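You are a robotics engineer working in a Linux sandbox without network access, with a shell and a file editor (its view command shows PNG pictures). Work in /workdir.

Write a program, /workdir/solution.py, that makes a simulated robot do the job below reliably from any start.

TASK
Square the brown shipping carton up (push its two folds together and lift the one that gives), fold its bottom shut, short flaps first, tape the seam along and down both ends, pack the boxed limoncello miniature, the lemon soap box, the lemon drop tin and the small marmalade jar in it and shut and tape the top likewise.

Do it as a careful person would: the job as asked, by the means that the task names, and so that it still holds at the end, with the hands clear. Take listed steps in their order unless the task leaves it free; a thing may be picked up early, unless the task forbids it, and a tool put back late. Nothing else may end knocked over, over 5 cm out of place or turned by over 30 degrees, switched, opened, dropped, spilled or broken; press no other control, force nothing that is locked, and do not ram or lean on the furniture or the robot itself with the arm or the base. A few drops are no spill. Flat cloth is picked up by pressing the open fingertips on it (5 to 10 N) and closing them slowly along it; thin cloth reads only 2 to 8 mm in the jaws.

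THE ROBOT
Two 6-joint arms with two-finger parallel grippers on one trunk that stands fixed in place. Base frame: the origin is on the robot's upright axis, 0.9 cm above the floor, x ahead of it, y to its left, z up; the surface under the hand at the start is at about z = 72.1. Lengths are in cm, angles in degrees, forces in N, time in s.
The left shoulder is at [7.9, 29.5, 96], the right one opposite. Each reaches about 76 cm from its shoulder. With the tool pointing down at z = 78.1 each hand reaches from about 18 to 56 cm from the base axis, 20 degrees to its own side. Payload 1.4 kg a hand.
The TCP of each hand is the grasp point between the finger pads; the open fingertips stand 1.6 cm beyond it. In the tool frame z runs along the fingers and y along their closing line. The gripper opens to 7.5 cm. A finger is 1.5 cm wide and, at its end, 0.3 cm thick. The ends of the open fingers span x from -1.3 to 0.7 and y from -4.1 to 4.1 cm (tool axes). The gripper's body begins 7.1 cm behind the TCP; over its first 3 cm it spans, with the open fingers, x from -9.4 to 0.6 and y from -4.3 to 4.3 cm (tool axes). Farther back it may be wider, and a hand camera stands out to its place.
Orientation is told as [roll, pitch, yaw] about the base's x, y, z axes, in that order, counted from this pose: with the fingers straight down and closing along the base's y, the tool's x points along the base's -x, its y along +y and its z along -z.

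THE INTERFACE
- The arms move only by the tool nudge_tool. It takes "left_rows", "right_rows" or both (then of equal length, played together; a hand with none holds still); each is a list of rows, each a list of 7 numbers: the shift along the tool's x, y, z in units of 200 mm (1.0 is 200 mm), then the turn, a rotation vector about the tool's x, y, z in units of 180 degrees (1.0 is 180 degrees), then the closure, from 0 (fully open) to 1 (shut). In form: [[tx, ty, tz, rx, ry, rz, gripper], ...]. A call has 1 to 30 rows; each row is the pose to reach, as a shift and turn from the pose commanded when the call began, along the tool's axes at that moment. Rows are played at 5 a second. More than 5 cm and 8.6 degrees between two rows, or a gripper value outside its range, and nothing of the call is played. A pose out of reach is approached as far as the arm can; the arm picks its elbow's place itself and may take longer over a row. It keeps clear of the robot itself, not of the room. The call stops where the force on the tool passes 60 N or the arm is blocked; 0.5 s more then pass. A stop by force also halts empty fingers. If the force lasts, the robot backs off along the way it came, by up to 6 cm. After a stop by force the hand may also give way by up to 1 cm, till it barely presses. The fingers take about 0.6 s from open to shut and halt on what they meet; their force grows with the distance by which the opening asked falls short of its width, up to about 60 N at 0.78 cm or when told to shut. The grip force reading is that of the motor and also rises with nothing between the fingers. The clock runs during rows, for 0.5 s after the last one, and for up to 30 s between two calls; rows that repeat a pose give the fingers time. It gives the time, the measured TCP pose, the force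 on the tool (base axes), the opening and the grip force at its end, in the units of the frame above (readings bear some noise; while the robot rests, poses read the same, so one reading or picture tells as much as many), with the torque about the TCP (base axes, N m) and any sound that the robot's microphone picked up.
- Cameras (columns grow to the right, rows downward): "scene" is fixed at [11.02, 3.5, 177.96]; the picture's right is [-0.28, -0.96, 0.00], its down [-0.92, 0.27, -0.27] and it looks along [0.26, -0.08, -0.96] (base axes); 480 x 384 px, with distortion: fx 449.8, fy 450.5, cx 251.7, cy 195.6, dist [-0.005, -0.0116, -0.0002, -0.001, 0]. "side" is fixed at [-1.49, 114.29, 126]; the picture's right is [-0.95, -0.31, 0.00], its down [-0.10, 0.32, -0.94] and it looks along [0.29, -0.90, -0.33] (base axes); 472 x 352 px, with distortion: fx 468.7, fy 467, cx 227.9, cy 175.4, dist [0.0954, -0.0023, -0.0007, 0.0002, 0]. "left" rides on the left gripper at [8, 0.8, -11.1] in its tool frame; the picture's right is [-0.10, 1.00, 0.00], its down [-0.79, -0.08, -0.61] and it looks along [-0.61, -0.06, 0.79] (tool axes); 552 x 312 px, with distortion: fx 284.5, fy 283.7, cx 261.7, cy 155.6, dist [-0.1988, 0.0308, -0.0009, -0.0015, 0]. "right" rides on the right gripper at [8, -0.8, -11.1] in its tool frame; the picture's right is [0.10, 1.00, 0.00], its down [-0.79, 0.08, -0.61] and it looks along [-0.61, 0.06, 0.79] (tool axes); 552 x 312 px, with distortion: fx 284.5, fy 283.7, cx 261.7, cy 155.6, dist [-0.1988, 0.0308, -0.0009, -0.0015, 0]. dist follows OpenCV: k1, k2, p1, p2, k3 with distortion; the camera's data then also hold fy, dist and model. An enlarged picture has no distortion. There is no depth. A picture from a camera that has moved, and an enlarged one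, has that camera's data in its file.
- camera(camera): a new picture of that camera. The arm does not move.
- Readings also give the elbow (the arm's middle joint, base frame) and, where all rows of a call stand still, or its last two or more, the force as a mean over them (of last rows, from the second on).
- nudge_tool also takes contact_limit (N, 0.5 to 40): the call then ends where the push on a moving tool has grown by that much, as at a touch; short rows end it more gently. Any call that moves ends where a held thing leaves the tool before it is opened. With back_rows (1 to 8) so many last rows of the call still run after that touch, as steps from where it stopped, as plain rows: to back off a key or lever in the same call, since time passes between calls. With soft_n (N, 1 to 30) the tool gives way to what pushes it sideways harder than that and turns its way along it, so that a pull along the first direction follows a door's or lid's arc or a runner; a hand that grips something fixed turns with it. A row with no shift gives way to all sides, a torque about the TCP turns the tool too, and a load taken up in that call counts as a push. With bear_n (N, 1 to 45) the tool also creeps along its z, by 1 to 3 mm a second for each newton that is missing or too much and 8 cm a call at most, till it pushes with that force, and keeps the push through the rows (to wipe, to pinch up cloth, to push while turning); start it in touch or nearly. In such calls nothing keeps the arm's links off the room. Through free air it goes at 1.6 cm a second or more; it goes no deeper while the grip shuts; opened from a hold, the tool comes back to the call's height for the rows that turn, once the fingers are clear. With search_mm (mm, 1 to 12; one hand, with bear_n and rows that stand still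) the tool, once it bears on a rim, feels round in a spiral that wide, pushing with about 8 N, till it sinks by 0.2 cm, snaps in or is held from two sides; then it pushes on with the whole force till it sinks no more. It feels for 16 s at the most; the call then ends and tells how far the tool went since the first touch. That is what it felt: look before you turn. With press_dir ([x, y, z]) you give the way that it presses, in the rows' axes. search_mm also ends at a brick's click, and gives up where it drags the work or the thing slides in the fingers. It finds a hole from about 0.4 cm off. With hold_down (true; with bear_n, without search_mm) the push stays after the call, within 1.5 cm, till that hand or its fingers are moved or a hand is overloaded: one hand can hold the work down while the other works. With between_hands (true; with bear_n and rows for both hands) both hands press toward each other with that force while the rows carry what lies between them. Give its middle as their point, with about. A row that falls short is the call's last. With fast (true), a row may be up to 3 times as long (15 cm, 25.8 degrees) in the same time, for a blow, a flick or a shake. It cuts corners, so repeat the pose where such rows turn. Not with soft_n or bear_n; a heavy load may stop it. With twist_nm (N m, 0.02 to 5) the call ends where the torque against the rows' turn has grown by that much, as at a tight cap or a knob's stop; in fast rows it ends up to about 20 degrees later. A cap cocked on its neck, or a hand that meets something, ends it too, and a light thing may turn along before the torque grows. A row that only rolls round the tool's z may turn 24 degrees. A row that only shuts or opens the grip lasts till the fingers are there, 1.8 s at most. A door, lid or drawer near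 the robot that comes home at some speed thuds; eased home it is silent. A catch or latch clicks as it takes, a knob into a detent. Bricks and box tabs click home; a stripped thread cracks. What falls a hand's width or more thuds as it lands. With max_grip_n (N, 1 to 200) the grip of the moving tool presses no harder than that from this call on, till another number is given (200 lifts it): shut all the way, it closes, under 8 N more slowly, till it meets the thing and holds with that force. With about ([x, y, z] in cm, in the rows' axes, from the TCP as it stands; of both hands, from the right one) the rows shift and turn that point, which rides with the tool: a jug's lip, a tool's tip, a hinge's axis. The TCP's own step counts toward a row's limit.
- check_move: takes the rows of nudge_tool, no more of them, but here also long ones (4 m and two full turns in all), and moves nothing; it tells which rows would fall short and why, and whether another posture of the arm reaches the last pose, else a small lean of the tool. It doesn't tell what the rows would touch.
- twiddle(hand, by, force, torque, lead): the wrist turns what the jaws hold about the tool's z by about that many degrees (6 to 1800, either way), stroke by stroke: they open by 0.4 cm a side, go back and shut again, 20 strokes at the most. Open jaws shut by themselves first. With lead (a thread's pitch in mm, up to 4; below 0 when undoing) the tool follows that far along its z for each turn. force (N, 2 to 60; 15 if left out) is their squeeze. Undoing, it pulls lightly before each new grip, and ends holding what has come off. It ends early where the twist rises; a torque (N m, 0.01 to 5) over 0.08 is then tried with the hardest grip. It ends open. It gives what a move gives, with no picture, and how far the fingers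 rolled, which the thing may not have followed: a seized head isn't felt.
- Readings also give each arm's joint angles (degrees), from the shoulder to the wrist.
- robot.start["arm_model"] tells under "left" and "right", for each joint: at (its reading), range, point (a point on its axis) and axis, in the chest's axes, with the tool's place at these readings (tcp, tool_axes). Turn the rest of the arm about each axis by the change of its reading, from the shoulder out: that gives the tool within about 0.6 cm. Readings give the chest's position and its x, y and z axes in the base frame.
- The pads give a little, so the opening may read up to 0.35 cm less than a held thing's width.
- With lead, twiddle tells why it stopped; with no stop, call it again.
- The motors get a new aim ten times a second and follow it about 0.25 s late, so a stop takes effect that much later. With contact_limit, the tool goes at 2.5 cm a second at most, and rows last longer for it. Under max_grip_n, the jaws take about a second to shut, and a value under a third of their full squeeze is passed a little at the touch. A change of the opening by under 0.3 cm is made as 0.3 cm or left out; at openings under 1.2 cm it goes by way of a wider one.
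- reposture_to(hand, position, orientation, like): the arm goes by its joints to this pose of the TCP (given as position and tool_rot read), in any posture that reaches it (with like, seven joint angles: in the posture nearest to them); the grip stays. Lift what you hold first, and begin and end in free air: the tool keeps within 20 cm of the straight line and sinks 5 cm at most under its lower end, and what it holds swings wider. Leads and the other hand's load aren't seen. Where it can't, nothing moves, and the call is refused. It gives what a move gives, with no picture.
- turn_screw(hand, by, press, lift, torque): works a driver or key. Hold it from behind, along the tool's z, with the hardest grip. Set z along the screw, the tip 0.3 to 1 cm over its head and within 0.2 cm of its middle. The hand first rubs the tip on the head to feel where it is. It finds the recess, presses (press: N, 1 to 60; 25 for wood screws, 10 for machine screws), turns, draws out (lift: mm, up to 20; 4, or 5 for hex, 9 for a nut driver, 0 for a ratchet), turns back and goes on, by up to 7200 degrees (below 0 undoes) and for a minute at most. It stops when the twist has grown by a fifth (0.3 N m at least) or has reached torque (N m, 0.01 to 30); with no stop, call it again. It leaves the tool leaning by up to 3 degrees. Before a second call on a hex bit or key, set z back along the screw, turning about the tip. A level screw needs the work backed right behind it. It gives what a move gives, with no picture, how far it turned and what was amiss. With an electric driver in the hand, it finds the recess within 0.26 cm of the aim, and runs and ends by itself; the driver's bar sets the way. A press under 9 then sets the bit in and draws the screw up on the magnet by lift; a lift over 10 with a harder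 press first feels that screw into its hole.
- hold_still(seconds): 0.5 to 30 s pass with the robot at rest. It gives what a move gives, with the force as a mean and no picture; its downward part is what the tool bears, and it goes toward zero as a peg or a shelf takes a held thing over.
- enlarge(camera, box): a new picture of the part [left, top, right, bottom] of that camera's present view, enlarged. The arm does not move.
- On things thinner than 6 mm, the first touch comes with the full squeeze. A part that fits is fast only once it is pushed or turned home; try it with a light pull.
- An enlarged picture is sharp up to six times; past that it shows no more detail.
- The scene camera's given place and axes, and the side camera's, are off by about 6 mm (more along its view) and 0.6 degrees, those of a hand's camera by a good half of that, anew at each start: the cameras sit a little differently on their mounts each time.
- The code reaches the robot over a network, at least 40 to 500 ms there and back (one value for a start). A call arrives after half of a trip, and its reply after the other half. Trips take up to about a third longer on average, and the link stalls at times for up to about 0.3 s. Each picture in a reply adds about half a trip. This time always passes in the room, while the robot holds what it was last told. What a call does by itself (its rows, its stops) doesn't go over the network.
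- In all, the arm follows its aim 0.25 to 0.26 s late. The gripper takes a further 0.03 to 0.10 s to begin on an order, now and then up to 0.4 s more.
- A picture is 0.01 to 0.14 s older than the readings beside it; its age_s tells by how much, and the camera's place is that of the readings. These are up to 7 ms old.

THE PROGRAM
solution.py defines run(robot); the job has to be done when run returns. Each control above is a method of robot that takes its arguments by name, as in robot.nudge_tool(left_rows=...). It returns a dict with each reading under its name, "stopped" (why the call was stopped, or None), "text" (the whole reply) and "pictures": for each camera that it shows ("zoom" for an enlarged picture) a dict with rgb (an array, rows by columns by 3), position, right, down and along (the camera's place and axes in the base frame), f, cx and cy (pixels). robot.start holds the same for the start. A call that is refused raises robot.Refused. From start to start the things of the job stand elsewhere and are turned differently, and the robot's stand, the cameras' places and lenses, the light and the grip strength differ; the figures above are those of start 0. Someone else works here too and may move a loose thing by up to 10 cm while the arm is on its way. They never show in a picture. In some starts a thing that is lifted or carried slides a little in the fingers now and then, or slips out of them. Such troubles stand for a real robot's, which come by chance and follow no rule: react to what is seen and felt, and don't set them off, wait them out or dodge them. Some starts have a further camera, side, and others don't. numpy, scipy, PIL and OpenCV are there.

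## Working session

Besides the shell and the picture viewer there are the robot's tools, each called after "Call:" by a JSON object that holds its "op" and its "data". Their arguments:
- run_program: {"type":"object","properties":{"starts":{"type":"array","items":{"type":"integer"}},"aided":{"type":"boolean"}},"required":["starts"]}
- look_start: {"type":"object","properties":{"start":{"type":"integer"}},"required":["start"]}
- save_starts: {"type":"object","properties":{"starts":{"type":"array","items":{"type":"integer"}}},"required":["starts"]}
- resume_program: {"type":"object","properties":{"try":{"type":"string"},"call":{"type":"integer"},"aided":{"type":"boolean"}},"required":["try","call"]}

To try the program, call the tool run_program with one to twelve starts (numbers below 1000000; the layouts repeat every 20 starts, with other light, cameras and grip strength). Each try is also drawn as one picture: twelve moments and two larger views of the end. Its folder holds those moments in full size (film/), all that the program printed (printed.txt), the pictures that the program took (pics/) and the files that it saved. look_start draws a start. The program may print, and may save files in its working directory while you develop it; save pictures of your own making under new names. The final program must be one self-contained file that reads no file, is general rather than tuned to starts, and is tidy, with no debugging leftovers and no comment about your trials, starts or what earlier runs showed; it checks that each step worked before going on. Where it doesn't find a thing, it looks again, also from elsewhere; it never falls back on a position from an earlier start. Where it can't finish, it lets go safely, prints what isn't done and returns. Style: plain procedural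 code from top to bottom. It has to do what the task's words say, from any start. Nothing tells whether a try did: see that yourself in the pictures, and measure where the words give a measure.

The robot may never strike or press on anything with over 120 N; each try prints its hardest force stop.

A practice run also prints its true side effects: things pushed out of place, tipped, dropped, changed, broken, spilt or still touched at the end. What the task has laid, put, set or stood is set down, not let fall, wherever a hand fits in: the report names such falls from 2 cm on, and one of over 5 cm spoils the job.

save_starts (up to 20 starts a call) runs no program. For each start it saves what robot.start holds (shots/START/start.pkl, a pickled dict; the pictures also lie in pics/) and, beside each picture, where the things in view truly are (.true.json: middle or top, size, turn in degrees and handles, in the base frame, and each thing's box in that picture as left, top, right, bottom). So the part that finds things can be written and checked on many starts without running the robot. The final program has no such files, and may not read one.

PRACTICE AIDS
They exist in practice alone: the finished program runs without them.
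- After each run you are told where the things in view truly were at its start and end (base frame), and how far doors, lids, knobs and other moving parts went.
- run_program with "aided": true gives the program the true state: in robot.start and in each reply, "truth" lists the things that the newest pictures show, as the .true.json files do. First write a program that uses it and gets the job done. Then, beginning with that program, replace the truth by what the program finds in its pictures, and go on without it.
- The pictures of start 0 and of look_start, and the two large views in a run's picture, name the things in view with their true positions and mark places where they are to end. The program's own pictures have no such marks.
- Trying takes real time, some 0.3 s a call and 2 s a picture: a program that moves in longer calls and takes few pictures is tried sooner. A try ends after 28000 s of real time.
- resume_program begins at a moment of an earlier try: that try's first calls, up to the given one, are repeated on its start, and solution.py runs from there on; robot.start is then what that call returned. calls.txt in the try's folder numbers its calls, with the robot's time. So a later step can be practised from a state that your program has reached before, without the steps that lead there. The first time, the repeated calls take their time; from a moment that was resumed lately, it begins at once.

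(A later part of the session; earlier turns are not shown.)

```bash
cd /workdir; wc -l src/*.py exp/*.py tools/*.py | tail -80; cat src/base.py
```

```text
   335 src/base.py
    26 src/close.py
   187 src/dev.py
   131 src/find.py
   274 src/handle.py
    88 src/pack.py
   158 src/plan.py
   197 src/see.py
   112 src/square.py
   125 src/tape.py
    22 exp/c1.py
    17 exp/e1.py
    37 exp/e10.py
    16 exp/e11.py
     8 exp/e12.py
    40 exp/e13.py
     8 exp/e14.py
    24 exp/e15.py
    10 exp/e16.py
     9 exp/e17.py
    12 exp/e18.py
    10 exp/e19.py
    12 exp/e2.py
    22 exp/e3.py
     7 exp/e4.py
    15 exp/e5.py
    33 exp/e6.py
    15 exp/e7.py
     5 exp/e8.py
    22 exp/e9.py
     8 exp/f1.py
    18 exp/f2.py
    28 exp/f3.py
    15 exp/f4.py
    20 exp/g1.py
    20 exp/g2.py
    10 exp/h1.py
    15 exp/h2.py
     7 exp/h3.py
     9 exp/h4.py
    24 exp/p1.py
    11 exp/p2.py
     5 exp/p3.py
    12 exp/s1.py
    19 exp/t1.py
    24 exp/t2.py
     9 exp/t3.py
    15 exp/t4.py
    10 tools/build.py
    20 tools/cal0.py
    16 tools/cal1.py
    20 tools/cal2.py
    10 tools/cal3.py
     8 tools/cal4.py
    23 tools/dry.py
     5 tools/film.py
     9 tools/last.py
     8 tools/lg.py
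    18 tools/lib.py
    26 tools/maps.py
    17 tools/mont.py
    14 tools/stiff.py
    20 tools/tips.py
  2470 total
import math

import cv2
import numpy as np
from scipy import ndimage, optimize
from scipy.spatial.transform import Rotation

HANDS = ('left', 'right')
SIDE = {'left': 1.0, 'right': -1.0}
UP = np.array([0.0, 0.0, 1.0])
FINGERS_DOWN = np.diag([-1.0, 1.0, -1.0])
FULL_GAP = 7.5
S = {}


class Failed(Exception):
    """A step could not be done."""


class Slipped(Failed):
    """What a hand held has left it."""


# ---------------------------------------------------------------- poses

def vec(*a):
    return np.array(a, float)


def unit(v):
    v = np.asarray(v, float)
    return v / (np.linalg.norm(v) + 1e-12)


def rot(axis, degrees):
    return cv2.Rodrigues(unit(axis) * math.radians(degrees))[0]


def rotvec(R):
    return np.degrees(Rotation.from_matrix(R).as_rotvec())


def from_rotvec(v):
    return cv2.Rodrigues(np.radians(np.asarray(v, float)))[0]


def pose(p=(0, 0, 0), R=np.eye(3)):
    """A 4 x 4 pose, or a stack of them."""
    T = np.zeros(np.broadcast_shapes(np.shape(p)[:-1], np.shape(R)[:-2]) + (4, 4))
    T[..., :3, :3], T[..., :3, 3], T[..., 3, 3] = R, p, 1
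    return T


def inv(T):
    return pose(-T[:3, :3].T @ T[:3, 3], T[:3, :3].T)


def at(T, p):
    return np.asarray(p, float) @ T[:3, :3].T + T[:3, 3]


def shifted(T, d):
    return pose(T[:3, 3] + d, T[:3, :3])


def turned(T, point, axis, degrees):
    R = rot(axis, degrees)
    return pose(point + R @ (T[:3, 3] - point), R @ T[:3, :3])


def axes(z, x):
    """Rotation whose z is given and whose x is as near as possible to the given one."""
    z = unit(z)
    x = unit(np.asarray(x, float) - z * np.dot(x, z))
    return np.column_stack([x, np.cross(z, x), z])


def down(yaw=0.0):
    return rot(UP, yaw) @ FINGERS_DOWN


def heading(v):
    return math.degrees(math.atan2(v[1], v[0]))


def toward(degrees):
    return vec(math.cos(math.radians(degrees)), math.sin(math.radians(degrees)), 0)


def wrap(a, period=360.0):
    return (a + period / 2) % period - period / 2


def between(A, B, t):
    return pose(A[:3, 3] * (1 - t) + B[:3, 3] * t, A[:3, :3] @ from_rotvec(t * rotvec(A[:3, :3].T @ B[:3, :3])))


def apart(A, B):
    return np.linalg.norm(A[:3, 3] - B[:3, 3]), np.linalg.norm(rotvec(A[:3, :3].T @ B[:3, :3]))


# ---------------------------------------------------------------- the arms

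JOINT_RANGE = np.array([[-148, 173], [-88, 118], [2, 175], [-88, 88], [2, 178], [-118, 118]], float)
UPPER_ARM, FOREARM, ELBOW_OFFSET, WRIST_LINK = 26.4, 25.22, 13.76, 7.4
JOINT_STIFFNESS = vec(80, 80, 80, 10, 10, 10)
MOST_LAG = vec(4, 4, 4, 12, 12, 8)
TIP = vec(0.5, 0, 1.6)
SAG = vec(0, 2.5, 0.3, 4.5, 3, 0)
WRIST_IN_TOOL = vec(-4.4, 0, -16.63)


def solve_arm(hand, T):
    """Joint angles, the least room to a joint's end (degrees) and points of the arm, for one tool pose or many."""
    side = SIDE[hand]
    foot = vec(6, 30 * side, 96)
    x, y, z = T[..., :3, 0], T[..., :3, 1], T[..., :3, 2]
    wrist = T[..., :3, 3] + T[..., :3, :3] @ WRIST_IN_TOOL
    azimuth = np.arctan2(wrist[..., 1] - foot[1], wrist[..., 0] - foot[0])
    out = np.stack([np.cos(azimuth), np.sin(azimuth), 0 * azimuth], -1)
    across = np.stack([-out[..., 1], out[..., 0], out[..., 2]], -1)

    def way(angle):
        return out * np.sin(angle)[..., None] + UP * np.cos(angle)[..., None]

    lean = np.arcsin(np.clip((z * across).sum(-1), -1, 1))
    pitch = np.arctan2((z * out).sum(-1), z[..., 2]) % (2 * math.pi)
    shoulder = foot + 2 * out
    bend = wrist - WRIST_LINK * way(pitch)
    r, h = ((bend - shoulder) * out).sum(-1), bend[..., 2] - foot[2]
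    span = np.hypot(r, h)
    knee = np.arccos(np.clip((span ** 2 - UPPER_ARM ** 2 - FOREARM ** 2) / (2 * UPPER_ARM * FOREARM), -1, 1))
    lift = np.arctan2(r, h) - np.arctan2(FOREARM * np.sin(knee), UPPER_ARM + FOREARM * np.cos(knee))
    back = way(pitch + math.pi / 2)
    roll = np.arctan2((back * y).sum(-1), (back * x).sum(-1))
    knee = knee + math.radians(ELBOW_OFFSET)
    q = np.degrees(np.stack([-side * azimuth, lift, knee, pitch - lift - knee, math.pi / 2 + side * lean, side * roll], -1))
    ends = JOINT_RANGE + np.abs(S['offsets'][hand])[:, None] * (1, -1)
    room = np.minimum(np.minimum(q - ends[:, 0], ends[:, 1] - q).min(-1), 6 * (UPPER_ARM + FOREARM - span))
    elbow = shoulder + UPPER_ARM * way(lift)
    crook = elbow + 6 * way(lift + knee - math.pi / 2) + 3 * way(lift + knee)
    return q, room, np.stack([shoulder, elbow, crook, bend, bend - 5.5 * back, wrist - 6 * back, wrist], -2)


ARM_CHAIN = np.array([(1 - t) * np.eye(7)[a] + t * np.eye(7)[b] for a, b, ts in (
    (0, 1, (0.4, 0.6, 0.8, 1)), (2, 3, (0, 0.2, 0.4, 0.6, 0.8, 1)), (4, 5, (0.3, 1)), (5, 6, (1,))) for t in ts])
ARM_RADII = vec(3.8, 3.8, 4, 4.8, 4.2, 3.6, 3.4, 3.4, 3.6, 4.2, 3, 3.7, 3.5)
PLATE = (pose((4, 0, 82.2)), vec(12, 42, 3.3))


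FINGER = np.array([(0.45, 1.4, 0.2), (0.3, 0, 0.3), (-1, 0, 0.3), (-1.8, -0.9, 0.4), (0.1, -1.8, 0.55), (-2.6, -1.8, 0.55), (-0.1, -2.8, 0.7),
                   (-3.6, -2.8, 0.7), (-0.3, -3.8, 0.9), (-2.3, -3.8, 0.9), (-4.6, -3.8, 0.9), (-6.3, -5, 1), (-0.5, -6, 1.2), (-3, -6, 1.2),
                   (-5.6, -6, 1.2), (-8.2, -6.2, 1.2)])
PALM = 2 * len(FINGER)


def hand_balls(hand, opening):
    """Balls (tool frame, with radius) that cover the hand: the fingers from their tips on, then from PALM on the rest."""
    balls = [(x, s * (opening / 2 + 0.8 * r), z, r) for x, z, r in FINGER for s in (1, -1)]
    balls += [(x, y, -7.8, 1.2) for x in (-0.5, -4.4, -8.3) for y in (-3.4, 0, 3.4)]
    balls += [(-4.4, 0, -10.5, 3.1), (-4.4, 0, -13.5, 3.1), (-8, 0, -9.8, 1.6)]
    balls += [(x, 0.8 * SIDE[hand], -12.4, r) for x, r in ((1, 0.9), (3.5, 0.9), (6, 0.9), (9, 2.0))]
    return np.array(balls)


def arm_balls(hand, T, opening, held=None):
    """Room to the joints' ends, and middles and radii of balls that cover hand, load and arm."""
    _, room, points = solve_arm(hand, T)
    local = hand_balls(hand, opening)
    if held is not None:
        local = np.vstack([local, held])
    middles = local[:, :3] @ np.swapaxes(T[..., :3, :3], -1, -2) + T[..., None, :3, 3]
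    return room, np.concatenate([middles, ARM_CHAIN @ points], -2), np.r_[local[:, 3], ARM_RADII]


def box_distance(points, box):
    d = np.abs((points - box[0][..., None, :3, 3]) @ box[0][..., :3, :3]) - box[1]
    return np.linalg.norm(np.maximum(d, 0), axis=-1) + np.minimum(d.max(-1), 0)


def tool_pose(hand, q):
    """The tool pose at these joint angles, for one set or many."""
    side = SIDE[hand]
    q = np.radians(q)[..., None]
    out = np.cos(q[..., 0, :]) * vec(1, 0, 0) - side * np.sin(q[..., 0, :]) * vec(0, 1, 0)
    across = np.cross(UP, out)
    upper, fore, link = [out * np.sin(a) + UP * np.cos(a) for a in (
        q[..., 1, :], q[..., 1:3, :].sum(-2) - math.radians(ELBOW_OFFSET), q[..., 1:4, :].sum(-2))]
    wrist = vec(6, 30 * side, 96) + 2 * out + UPPER_ARM * upper + FOREARM * fore + WRIST_LINK * link
    z = link * np.sin(q[..., 4, :]) - side * across * np.cos(q[..., 4, :])
    back = np.cross(across, link)
    x = back * np.cos(q[..., 5, :]) - side * np.cross(z, back) * np.sin(q[..., 5, :])
    R = np.stack([x, np.cross(z, x), z], -1)
    return pose(wrist - R @ WRIST_IN_TOOL, R)


def eased(hand, T):
    """The poses, with the fingers tilted away from the shoulder as far as it takes to reach them with room to spare."""
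    out = (T[..., :3, 3] - vec(6, 30 * SIDE[hand], 0)) * vec(1, 1, 0)
    axis = np.cross(out, UP) / np.linalg.norm(out, axis=-1, keepdims=True)
    for _ in range(5):
        tilt = np.clip(0.5 * (9 - solve_arm(hand, T)[1]), 0, 6)[..., None] * axis
        T = pose(T[..., :3, 3], Rotation.from_rotvec(tilt.reshape(-1, 3), degrees=True).as_matrix().reshape(T[..., :3, :3].shape) @ T[..., :3, :3])
    return T


def jacobian(hand, q, point):
    """How far a point of the tool moves (m) for a radian of each joint."""
    T = tool_pose(hand, q[..., None, :] + np.eye(7, 6) * math.degrees(1e-3))
    places = T[..., :3, :3] @ point + T[..., :3, 3]
    return (places[..., :6, :] - places[..., 6:, :]) * 10


def corrected(hand, T, sense=1):
    """The true pose for one that the motors read; with sense -1, the reverse."""
    q = solve_arm(hand, T)[0]
    return tool_pose(hand, q + sense * (S['offsets'][hand] - SAG * jacobian(hand, q, vec(-3, 0, -10))[..., 2]))


def within_range(hand, q):
    return tool_pose(hand, np.clip(q, *(JOINT_RANGE + (np.abs(S['offsets'][hand]) + 2)[:, None] * (1, -1)).T))


def pressing(hand, T, *pushes):
    """The aim under which the soft arm, held at T, exerts these (force, point of the tool) pairs."""
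    q, room, _ = solve_arm(hand, T)
    if room < 1:
        raise Failed('the %s hand cannot reach %s %s' % (hand, np.round(T[:3, 3]), np.round(q)))
    torque = sum(jacobian(hand, q, point) @ push for push, point in pushes)
    return within_range(hand, q + np.degrees(torque / JOINT_STIFFNESS))


def note(reply):
    """Keeps the readings of a reply."""
    if 'left_position' in reply:
        S['reading'] = reply
    S['heard'] = S.get('heard', '') + str(reply.get('heard') or '')
    return reply


def read_pose(hand):
    r = S['reading']
    turn = Rotation.from_euler('xyz', r[hand + '_tool_rot'], degrees=True).as_matrix()
    return pose(r[hand + '_position'], turn @ FINGERS_DOWN)


def measured(hand):
    return corrected(hand, read_pose(hand))


def gap(hand):
    return S['reading'][hand + '_finger_gap']


def force(hand):
    return np.array(S['reading'][hand + '_force'], float)


def play(paths, gaps=None, **options):
    """Plays tool poses (base frame, five a second)."""
    count = max(len(p) for p in paths.values())
    gaps = gaps or {}
    for hand, path in paths.items():
        for T in path:
            room, middles, radii = arm_balls(hand, T, S['gap'][hand])
            if room < 1 or (box_distance(middles, PLATE) - radii).min() < 1.8:
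                raise Failed('the %s hand cannot reach %s %s room %.1f plate %.1f' % (hand, np.round(T[:3, 3]), np.round(solve_arm(hand, T)[0]), room, (box_distance(middles, PLATE) - radii).min()))
    for first in range(0, count, 30):
        rows = {}
        for hand, path in paths.items():
            start = inv(S['sent'][hand])
            wanted = np.broadcast_to(gaps.get(hand, S['gap'][hand]), count)
            rows[hand + '_rows'] = []
            for i in range(first, min(first + 30, count)):
                T = path[min(i, len(path) - 1)]
                S['sent'][hand] = corrected(hand, T, -1)
                step = start @ S['sent'][hand]
                rows[hand + '_rows'].append([float(v) for v in (*step[:3, 3] / 20, *rotvec(step[:3, :3]) / 180,
                                                                np.clip(1 - wanted[i] / FULL_GAP, 0, 1))])
            S['aim'][hand], S['gap'][hand] = T, float(wanted[i])
        reply = note(S['robot'].nudge_tool(**rows, **options))
        if 'out of reach' in reply['text']:
            raise Failed('a hand fell short')
        if reply['stopped']:
            for hand in paths:
                S['aim'][hand], S['sent'][hand] = measured(hand), read_pose(hand)
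            if 'left the tool' not in reply['text']:
                raise Failed('a hand met something')
            if any(S['held'][hand] is not None for hand in paths):
                raise Slipped('a thing slipped out of the fingers')
            return move(4, 20, wait=2, **{hand: path[-1] for hand, path in paths.items()})


def move(speed=15.0, turn_speed=40.0, gaps=None, wait=0, options=None, **goals):
    """Takes one hand or both together along straight lines through the given poses."""
    goals = {hand: g if isinstance(g, list) else [g] for hand, g in goals.items()}
    paths = {hand: [] for hand in goals}
    last = {hand: S['aim'][hand] for hand in goals}
    for k in range(max(len(g) for g in goals.values())):
        ends = {hand: g[min(k, len(g) - 1)] for hand, g in goals.items()}
        lengths = [apart(last[hand], ends[hand]) for hand in goals]
        n = max(1, *(math.ceil(max(d * 5 / speed, a * 5 / turn_speed) - 1e-6) for d, a in lengths))
        for hand in goals:
            paths[hand] += [between(last[hand], ends[hand], (i + 1) / n) for i in range(n)]
        last = ends
    for hand in goals:
        paths[hand] += [last[hand]] * wait
    play(paths, gaps, **(options or {}))


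def follow(speed=6.0, **paths):
    """Goes through the poses one by one, each time aiming ahead by as much as the soft joints last fell short."""
    lag = {hand: np.zeros(6) for hand in paths}
    for step in zip(*paths.values()):
        move(speed, **{hand: within_range(hand, solve_arm(hand, T)[0] + lag[hand]) for hand, T in zip(paths, step)})
        for hand in paths:
            lag[hand] = np.clip(solve_arm(hand, S['aim'][hand])[0] - solve_arm(hand, measured(hand))[0], -MOST_LAG, MOST_LAG)


def grip(wait=3, options=None, **gaps):
    play({hand: [S['aim'][hand]] * wait for hand in gaps}, gaps, **(options or {}))


def begin(robot):
    S.clear()
    S['robot'] = robot
    note(robot.start)
    S['offsets'] = {hand: np.zeros(6) for hand in HANDS}
    S['mounts'] = {camera: np.eye(4) for camera in HANDS + ('scene',)}
    S['sent'] = {hand: read_pose(hand) for hand in HANDS}
    S['aim'] = {hand: measured(hand) for hand in HANDS}
    S['gap'] = {hand: FULL_GAP for hand in HANDS}
    S['held'] = {hand: None for hand in HANDS}
    S['things'] = {}
```

```bash
cd /workdir; cat src/plan.py src/see.py
```

```text
# ---------------------------------------------------------------- the carton's shape

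LENGTH, WIDTH, HEIGHT, BOARD, FLAP = 22.0, 15.0, 10.1, 0.35, 7.55
WALLS = ('front', 'right', 'back', 'left')
ENDS = {'bottom': -1, 'top': 1}


def panels(K, angle=90.0, folds=None):
    """Boxes (pose, half sizes) of walls and flaps. K is the carton's middle: x along the long walls, y to its top."""
    half = WIDTH / 2 * vec(math.cos(math.radians(angle)), 0, math.sin(math.radians(angle)))
    corners = [vec(x * LENGTH / 2, 0, 0) + s * half for x, s in ((-1, -1), (1, -1), (1, 1), (-1, 1))]
    boxes = {}
    for i, wall in enumerate(WALLS):
        a, b = corners[i], corners[(i + 1) % 4]
        span, height = np.linalg.norm(b - a) / 2, HEIGHT / 2 - BOARD * (i % 2)
        W = K @ pose((a + b) / 2, axes(np.cross(b - a, (0, 1, 0)), b - a)) @ pose((0, 0, -BOARD / 2))
        boxes[wall] = (W, vec(span, height, BOARD / 2))
        for end, s in ENDS.items():
            hinge = W @ pose((0, s * height, 0), rot((s, 0, 0), (folds or {}).get((wall, end), 0.0)))
            boxes[wall, end] = (hinge @ pose((0, s * FLAP / 2, 0)), vec(span - BOARD, FLAP / 2, BOARD / 2))
    return boxes


# ---------------------------------------------------------------- keeping clear

def other(hand):
    return HANDS[hand == 'left']


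def clearance(hand, T, opening=None, boxes=None, touching=False, partner=True, handled=()):
    """Room to the joints' ends and distance to all that is known, for a stack of tool poses; fingers may meet handled boxes."""
    room, middles, radii = arm_balls(hand, T, S['gap'][hand] if opening is None else opening, S['held'][hand])
    if boxes is None:
        boxes = [box for thing in S['things'].values() for box in thing]
    free = middles[..., 2] - S['table']
    for box in boxes:
        free = np.minimum(free, box_distance(middles, box))
    if touching:
        free[..., :PALM] = (free[..., :PALM] - radii[:PALM]) * np.repeat(8 / (1.8 - FINGER[:, 1]), 2) + radii[:PALM]
        free[..., :2] = 9
    for box in handled:
        free[..., PALM:] = np.minimum(free[..., PALM:], box_distance(middles[..., PALM:, :], box) + 1)
    free = np.minimum(free, box_distance(middles, PLATE) - 1.5)
    for side in (1, -1):
        foot = box_distance(middles[..., :-len(ARM_RADII), :], (pose((6, 30 * side, 92)), vec(6, 6, 8)))
        free[..., :-len(ARM_RADII)] = np.minimum(free[..., :-len(ARM_RADII)], foot - 1.5)
    if partner is not False:
        mate = other(hand)
        _, theirs, sizes = arm_balls(mate, measured(mate) if partner is True else partner, S['gap'][mate], S['held'][mate])
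        square = (middles ** 2).sum(-1)[..., None] + (theirs ** 2).sum(-1)[..., None, :] - 2 * middles @ np.swapaxes(theirs, -1, -2)
        free = np.minimum(free, (np.sqrt(np.maximum(square, 0)) - sizes).min(-1) - 3)
    return room, (free - radii).min(-1)


def joint_line(hand, a, b, step=3.5, turn_step=8.0):
    """Tool poses along a straight line between two sets of joint angles."""
    T = tool_pose(hand, np.linspace(a, b, 13))
    shift = np.linalg.norm(np.diff(T[:, :3, 3], axis=0), axis=1).max()
    turn = np.linalg.norm(rotvec(T[1:, :3, :3] @ np.swapaxes(T[:-1, :3, :3], 1, 2)), axis=1).max()
    return tool_pose(hand, np.linspace(a, b, 2 + int(12 * max(shift / step, turn / turn_step)))[1:])


def route(hand, start, goal, margin=3.0):
    """Tool poses of a clear way between two poses, by up to two stations."""
    ends = np.array([start, goal])
    a, b = solve_arm(hand, ends)[0]
    end_room = clearance(hand, ends)[1] - 0.3

    def clear(p, q):
        T = joint_line(hand, p, q, 2.0, 5.0)
        away = np.linalg.norm(T[:, None, :3, 3] - ends[:, :3, 3], axis=-1)
        return (clearance(hand, T)[1] >= np.minimum(margin, (end_room + 0.2 * away).min(1))).all()

    def length(*way):
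        return sum(np.linalg.norm((p - q) * vec(1, 1, 0.7, 0.4, 0.4, 0.25), axis=-1) for p, q in zip(way, way[1:]))

    way = [a, b]
    if not clear(a, b):
        dice = np.random.default_rng(0)
        stations = a + (b - a) * dice.random((900, 1)) + dice.normal(size=(900, 6)) * dice.uniform(4, 35, (900, 1))
        stations = np.clip(stations, JOINT_RANGE[:, 0] + vec(5, 5, 30, 5, 8, 5), JOINT_RANGE[:, 1] - 8)
        T = tool_pose(hand, stations)
        stations = stations[(clearance(hand, T)[1] > margin) & (np.abs(solve_arm(hand, T)[0] - stations).max(1) < 1)]
        firsts, lasts = [], []
        for q in stations[np.argsort(length(a, stations, b))]:
            first, last = clear(a, q), clear(q, b)
            ways = [[a, q, b]] if first and last else [[a, q, p, b] for p in lasts[:5] if first] + [[a, p, q, b] for p in firsts[:5] if last]
            way = next((w for w in ways if len(w) == 3 or clear(w[1], w[2])), None)
            if way:
                break
            firsts, lasts = firsts + [q] * int(first), lasts + [q] * int(last)
        else:
            raise Failed('no clear way for the %s hand' % hand)
    return [T for p, q in zip(way, way[1:]) for T in joint_line(hand, p, q)]


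def travel(hand, goal, opening=None):
    """Takes a hand through free air to a pose."""
    if solve_arm(hand, goal)[1] < 1:
        raise Failed('the %s hand cannot reach %s %s' % (hand, np.round(goal[:3, 3]), np.round(solve_arm(hand, goal)[0])))
    before = S['gap'][hand]
    S['gap'][hand] = max(before, opening or 0)
    play({hand: route(hand, S['aim'][hand], goal) + [goal]}, {hand: before if opening is None else opening})


def slanted(azimuths, leans, rolls):
    """All hand rotations with the fingers leaning so far from straight down toward these headings, and so rolled."""
    grid = np.stack(np.meshgrid(azimuths, -np.asarray(leans, float), rolls, indexing='ij'), -1).reshape(-1, 3)
    return Rotation.from_euler('ZYZ', grid, degrees=True).as_matrix() @ FINGERS_DOWN


def placed(points, R, spot=TIP):
    """Tool poses that put a spot of the hand at these points; for a stack of rotations, one row of poses for each."""
    R = R[:, None] if R.ndim == 3 else R
    return pose(np.asarray(points, float) - R @ np.asarray(spot, float), R)


def merits(hand, paths, bonus=0.0, enough=2.5, **settings):
    """How well each of these paths (paths x poses x 4 x 4) keeps clear of things and of the joints' ends."""
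    room = solve_arm(hand, paths)[1].min(1)
    able = room > 3
    free = np.full(len(paths), -99.0)
    if able.any():
        free[able] = clearance(hand, paths[able], **settings)[1].min(1)
    least = np.minimum(free, room / 6)
    return np.minimum(least, enough) + 3 * np.minimum(least - 0.5, 0) + 0.05 * np.minimum(free, 6) + 0.01 * np.minimum(room, 30) + bonus


def choose(hand, paths, bonus=0.0, enough=2.5, **settings):
    """Which of these paths is the best, and its merit."""
    merit = merits(hand, paths, bonus, enough, **settings)
    k = np.argmax(merit)
    dbg_choice(hand, paths[k], settings)  #dev
    return k, merit[k]


def hands_apart(left, right, opening):
    """The least distance between the two arms, for stacks of poses; the fingers may come nearer."""
    (_, a, radii), (_, b, _) = arm_balls('left', left, opening), arm_balls('right', right, opening)
    square = (a ** 2).sum(-1)[..., None] + (b ** 2).sum(-1)[..., None, :] - 2 * a @ np.swapaxes(b, -1, -2)
    radii = radii - 0.8 * (np.arange(len(radii)) < PALM)
    return (np.sqrt(np.maximum(square, 0)) - radii - radii[:, None]).min((-1, -2))


def choose_pair(paths, bonus, enough=1.5, **settings):
    """The best two paths to be played together, one of each hand's."""
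    best = {}
    for hand in HANDS:
        merit = merits(hand, paths[hand], bonus[hand], enough, partner=False, **settings)
        order = np.argsort(-merit)[:max(1, np.sum(merit > merit.max() - 4))]
        order = order[np.unique(np.geomspace(1, len(order), 70).astype(int) - 1)]
        best[hand] = paths[hand][order], merit[order]
    free = np.array([hands_apart(path, best['right'][0], settings['opening']).min(1) for path in best['left'][0]])
    total = best['left'][1][:, None] + best['right'][1] + np.minimum(free, 5) + 3 * np.minimum(free - 3.5, 0)
    pair = {hand: best[hand][0][k] for hand, k in zip(HANDS, np.unravel_index(total.argmax(), total.shape))}
    for h in HANDS: dbg_choice(h, pair[h], dict(settings, partner=False))  #dev
    if S.get('verbose'): print('   apart %.1f' % hands_apart(pair['left'], pair['right'], settings['opening']).min())  #dev
    return pair
# ---------------------------------------------------------------- pictures

def project(view, points, camera=None):
    """Pixels and depths of points."""
    p = at(inv(view['pose'] if camera is None else camera), points)
    depth = np.maximum(p[..., 2], 0.5)
    x, y = np.clip(p[..., 0] / depth, -2.5, 2.5), np.clip(p[..., 1] / depth, -2.5, 2.5)
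    k1, k2, p1, p2, k3 = view['dist']
    r = x * x + y * y
    gain = 1 + np.polyval([k3, k2, k1, 0], np.minimum(r, 2.5))
    bent = np.stack([x * gain + 2 * p1 * x * y + p2 * (r + 2 * x * x), y * gain + p1 * (r + 2 * y * y) + 2 * p2 * x * y], -1)
    return bent * view['focal'] + view['centre'], p[..., 2]


def sample(image, pixels, outside=0):
    pixels = np.asarray(pixels, np.float32)
    grid = pixels.reshape(-1, 1, 2) if pixels.ndim < 3 else pixels
    found = cv2.remap(np.asarray(image, np.float32), grid, None, cv2.INTER_LINEAR, borderValue=(outside,) * 3)
    return found.reshape(pixels.shape[:-1] + image.shape[2:])


CUBE = np.array([(x, y, z) for x in (-1, 1) for y in (-1, 1) for z in (-1, 1)], float)
STAR = np.vstack([np.eye(3), -np.eye(3), CUBE / math.sqrt(3)])
ROBOT_PARTS = (range(0, PALM, 2), range(1, PALM, 2), range(PALM, PALM + 12), range(PALM + 12, PALM + 15), [PALM + 15],
               range(-13, -9), range(-10, -3), range(-4, 0), [-1, PALM + 10])


def paint(mask, view, points):
    """Marks the outline of these points in a mask."""
    pixels, depth = project(view, points)
    if (depth > 2.5).sum() > 2:
        cv2.fillConvexPoly(mask, cv2.convexHull(pixels[depth > 2.5].round().astype(np.int32)), 1)
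    return mask


def camera_pose(view):
    carrier = corrected(view['owner'], view['read']) if view['owner'] in HANDS else np.eye(4)
    return carrier @ view['given'] @ S['mounts'][view['owner']]


def view_of(picture, owner):
    """A picture with its camera, its warmth and brightness, and a mask of where the robot shows in it."""
    rgb = np.asarray(picture['rgb'], np.float32)
    view = {'pose': pose(picture['position'], axes(picture['along'], picture['right'])), 'rgb': rgb,
            'focal': vec(picture['f'], picture.get('fy') or picture['f']), 'centre': vec(picture['cx'], picture['cy']),
            'dist': vec(*picture['dist']) if picture.get('dist') is not None else np.zeros(5)}
    view['owner'] = owner
    if owner in HANDS:
        view['read'] = read_pose(owner)
    view['given'] = inv(view.get('read', np.eye(4))) @ view['pose']
    view['pose'] = camera_pose(view)
    soft = np.log(cv2.GaussianBlur(rgb, (0, 0), 0.6) + 8)
    view['warmth'], view['light'] = soft[..., 0] - soft[..., 2], soft[..., :2].mean(-1)
    view['hidden'] = np.zeros(rgb.shape[:2], np.uint8)
    for hand in HANDS:
        _, middles, radii = arm_balls(hand, measured(hand), gap(hand))
        for part in ROBOT_PARTS[:3] if hand == owner else ROBOT_PARTS:
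            grown = radii[part] + (0.45 if hand == owner else 1.0)
            paint(view['hidden'], view, (middles[part, None] + STAR * grown[:, None, None]).reshape(-1, 3))
    return view


def look(camera='scene', middle=None, radius=26.0):
    """A new view; of the scene camera, enlarged round a point if one is given."""
    if middle is None:
        return view_of(S['robot'].camera(camera=camera)['pictures'][camera], camera)
    whole = view_of(S['robot'].start['pictures']['scene'], 'scene') if 'whole' not in S else S['whole']
    pixel, depth = project(whole, middle)
    size = vec(*whole['rgb'].shape[1::-1])
    half = size * min(0.5, whole['focal'][0] * radius / depth / size.min())
    pixel = np.clip(pixel, half, size - half)
    box = [int(v) for v in np.r_[pixel - half, pixel + half]]
    return view_of(S['robot'].enlarge(camera='scene', box=box)['pictures']['zoom'], 'scene')


MAP_CELL = 0.5
MAP = np.stack(np.meshgrid(np.arange(-5, 105, MAP_CELL), np.arange(-105, 65, MAP_CELL), 0.0, indexing='ij'), -1)[:, :, 0]


def from_above(view, image, height, outside=0):
    """An image of the view laid on the map, as if all that it shows lay at this height."""
    return sample(image, project(view, MAP + UP * height)[0], outside)


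def stamp(yaw, low, high):
    """A turned rectangle, given by two corners, as a kernel that takes the mean over the map."""
    cells = np.arange(-60, 61) * MAP_CELL
    local = np.stack(np.meshgrid(cells, cells, indexing='ij'), -1) @ rot(UP, yaw)[:2, :2]
    inside = ((local >= low) & (local <= high)).all(-1).astype(np.float32)
    return inside / inside.sum()


def mean_over(image, kernel):
    return cv2.filter2D(np.asarray(image, np.float32), -1, kernel, borderType=cv2.BORDER_CONSTANT)


# ---------------------------------------------------------------- fitting boxes to pictures

def cast(eye, targets, boxes):
    """For rays from the eye through the targets: the share of the way to the first hit, and the box and face axis hit."""
    share, which, face = np.full(len(targets), np.inf), np.full(len(targets), -1), np.zeros(len(targets), int)
    for i, (T, half) in enumerate(boxes):
        start, way = at(inv(T), eye), (targets - eye) @ T[:3, :3] + 1e-9
        a, b = (-half - start) / way, (half - start) / way
        enter = np.minimum(a, b)
        hit = (enter.max(1) < np.maximum(a, b).min(1)) & (enter.max(1) < share) & (enter.max(1) > 0)
        share[hit], which[hit], face[hit] = enter.max(1)[hit], i, enter.argmax(1)[hit]
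    return share, which, face


def edge_marks(view, camera, boxes):
    """Points on the visible edges of card panels: box, own place, normal in the picture and weights of the three cues."""
    which, local, along = [], [], []
    for i, (T, half) in enumerate(boxes):
        for axis in (0, 1):
            steps = np.linspace(0.4 - half[axis], half[axis] - 0.4, int(2.5 * half[axis]))
            for corner in CUBE[CUBE[:, axis] > 0] * half * (1 - np.eye(3)[axis]):
                local.append(corner + np.outer(steps, np.eye(3)[axis]))
                which += [i] * len(steps)
                along += [T[:3, axis]] * len(steps)
    which, local, along = np.array(which), np.vstack(local), np.array(along)
    points, eye = mark_places(boxes, which, local), camera[:3, 3]
    pixels, depth = project(view, points, camera)
    aside = np.cross(along, points - eye)
    aside *= (0.6 * depth / view['focal'][0] / np.linalg.norm(aside, axis=1))[:, None]
    normal = project(view, points + aside, camera)[0] - pixels
    normal /= np.linalg.norm(normal, axis=1)[:, None] + 1e-9
    (_, box_a, face_a), (_, box_b, face_b) = cast(eye, points - aside, boxes), cast(eye, points + aside, boxes)
    facing = np.array([T[:3, 2] for T, _ in boxes])
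    inner = (box_a >= 0) & (box_b >= 0)
    flap = np.array([abs(half[1] - FLAP / 2) < 0.3 for _, half in boxes] + [False])
    cut = (flap[box_a] & (face_a < 2)) * 1.0 - (flap[box_b] & (face_b < 2))
    outline = ((box_b >= 0) * 1.0 - (box_a >= 0)) * np.where(cut == 0, 1, 0.4)
    crease = inner & (face_a == 2) & (face_b == 2) & (np.abs((facing[box_a] * facing[box_b]).sum(1)) < 0.9)
    cues = np.column_stack([outline, 0.6 * cut, crease])
    keep = cues.any(1) & (depth > 3) & (sample(view['hidden'], pixels, 1) == 0) & ((1 - cast(eye, points, boxes)[0]) * depth < 0.05)
    return which[keep], local[keep], normal[keep], cues[keep]


def mark_places(boxes, which, local):
    T = np.array([box[0] for box in boxes])[which]
    return np.einsum('nij,nj->ni', T[:, :3, :3], local) + T[:, :3, 3]


def edge_scores(view, pixels, normal, cues, reach):
    """How much each place, in half pixels along each mark's normal, looks like its edge (0 to 1)."""
    line = pixels[:, None] + normal[:, None] * np.arange(-reach - 1, reach + 1.1, 0.5)[:, None]
    warmth, light, hidden = sample(view['warmth'], line), sample(view['light'], line), sample(view['hidden'], line, 1) > 0
    warmth, light = (warmth[:, 4:] - warmth[:, :-4]) / 0.12, (light[:, 4:] - light[:, :-4]) / 0.15
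    step = np.maximum(cues[:, :1] * warmth + cues[:, 1:2] * light + cues[:, 2:] * np.abs(light), 0)
    return np.where(hidden[:, 4:] | hidden[:, :-4], 0.1, step ** 2 / (1 + step ** 2))


def best_shift(scores, slopes, middle, spread):
    """The change of the unknowns that brings most marks on to edges, by a random search that narrows."""
    dice = np.random.default_rng(0)
    mean, cover, half = middle * 0, np.diag(spread ** 2), scores.shape[1] // 2
    cover *= min(1, (half / 4) ** 2 / np.mean((slopes ** 2) @ spread ** 2))
    for blur in np.geomspace(half / 5, 1.5, 9):
        table = ndimage.gaussian_filter1d(ndimage.maximum_filter1d(scores, 1 + int(blur), 1), blur / 1.5, 1, mode='constant')
        tries = dice.multivariate_normal(mean, cover, 500)
        place = np.clip(np.round(2 * tries @ slopes.T).astype(int) + half, 0, 2 * half)
        merit = table[np.arange(len(table)), place].mean(1) - 0.004 * (((tries - middle) / spread) ** 2).sum(1)
        elite = tries[np.argsort(-merit)[:50]]
        mean, cover = elite.mean(0), 0.85 * np.atleast_2d(np.cov(elite.T)) + 0.15 * cover
    return mean


def fit_edges(model, guess, spread, views, reaches=(30, 12, 3, 2)):
    """Fits the unknowns of model(x) -> (boxes, cameras); gives them, the share of marks on edges and their information."""
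    x, spread = np.array(guess, float), np.array(spread, float)
    for reach in reaches:
        boxes, cameras = model(x)
        marks = [edge_marks(view, camera, boxes) for view, camera in zip(views, cameras)]
        used = [i for i, m in enumerate(marks) if len(m[0]) > 10]
        if not used:
            return x, 0.0, np.diag(spread ** -2)

        def pixels(values):
            boxes, cameras = model(values)
            return [project(views[i], mark_places(boxes, *marks[i][:2]), cameras[i])[0] for i in used]

        now, normal = pixels(x), np.vstack([marks[i][2] for i in used])
        slopes = np.column_stack([((np.vstack(pixels(x + d)) - np.vstack(now)) * normal).sum(1) for d in np.eye(len(x)) * 0.01]) / 0.01
        scores = np.vstack([edge_scores(views[i], p, *marks[i][2:], reach) for i, p in zip(used, now)])
        if reach > 4:
            x = x + best_shift(scores, slopes, guess - x, spread)
            continue
        sharp = (scores / (1 - scores) + 1e-6) ** 3
        offset = sharp @ np.arange(-reach, reach + 0.1, 0.5) / sharp.sum(1)
        change = 0 * x
        for _ in range(6):
            weight = scores.max(1) ** 2 / (1 + ((offset - slopes @ change) / 0.7) ** 2) ** 2
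            information = 0.1 * (slopes.T * weight) @ slopes + np.diag(spread ** -2)
            change = np.linalg.solve(information, 0.1 * slopes.T @ (weight * offset) + (guess - x) / spread ** 2)
        x = x + change
    return x, np.mean((scores.max(1) > 0.4) & (np.abs(offset - slopes @ change) < 1.2)), information
```

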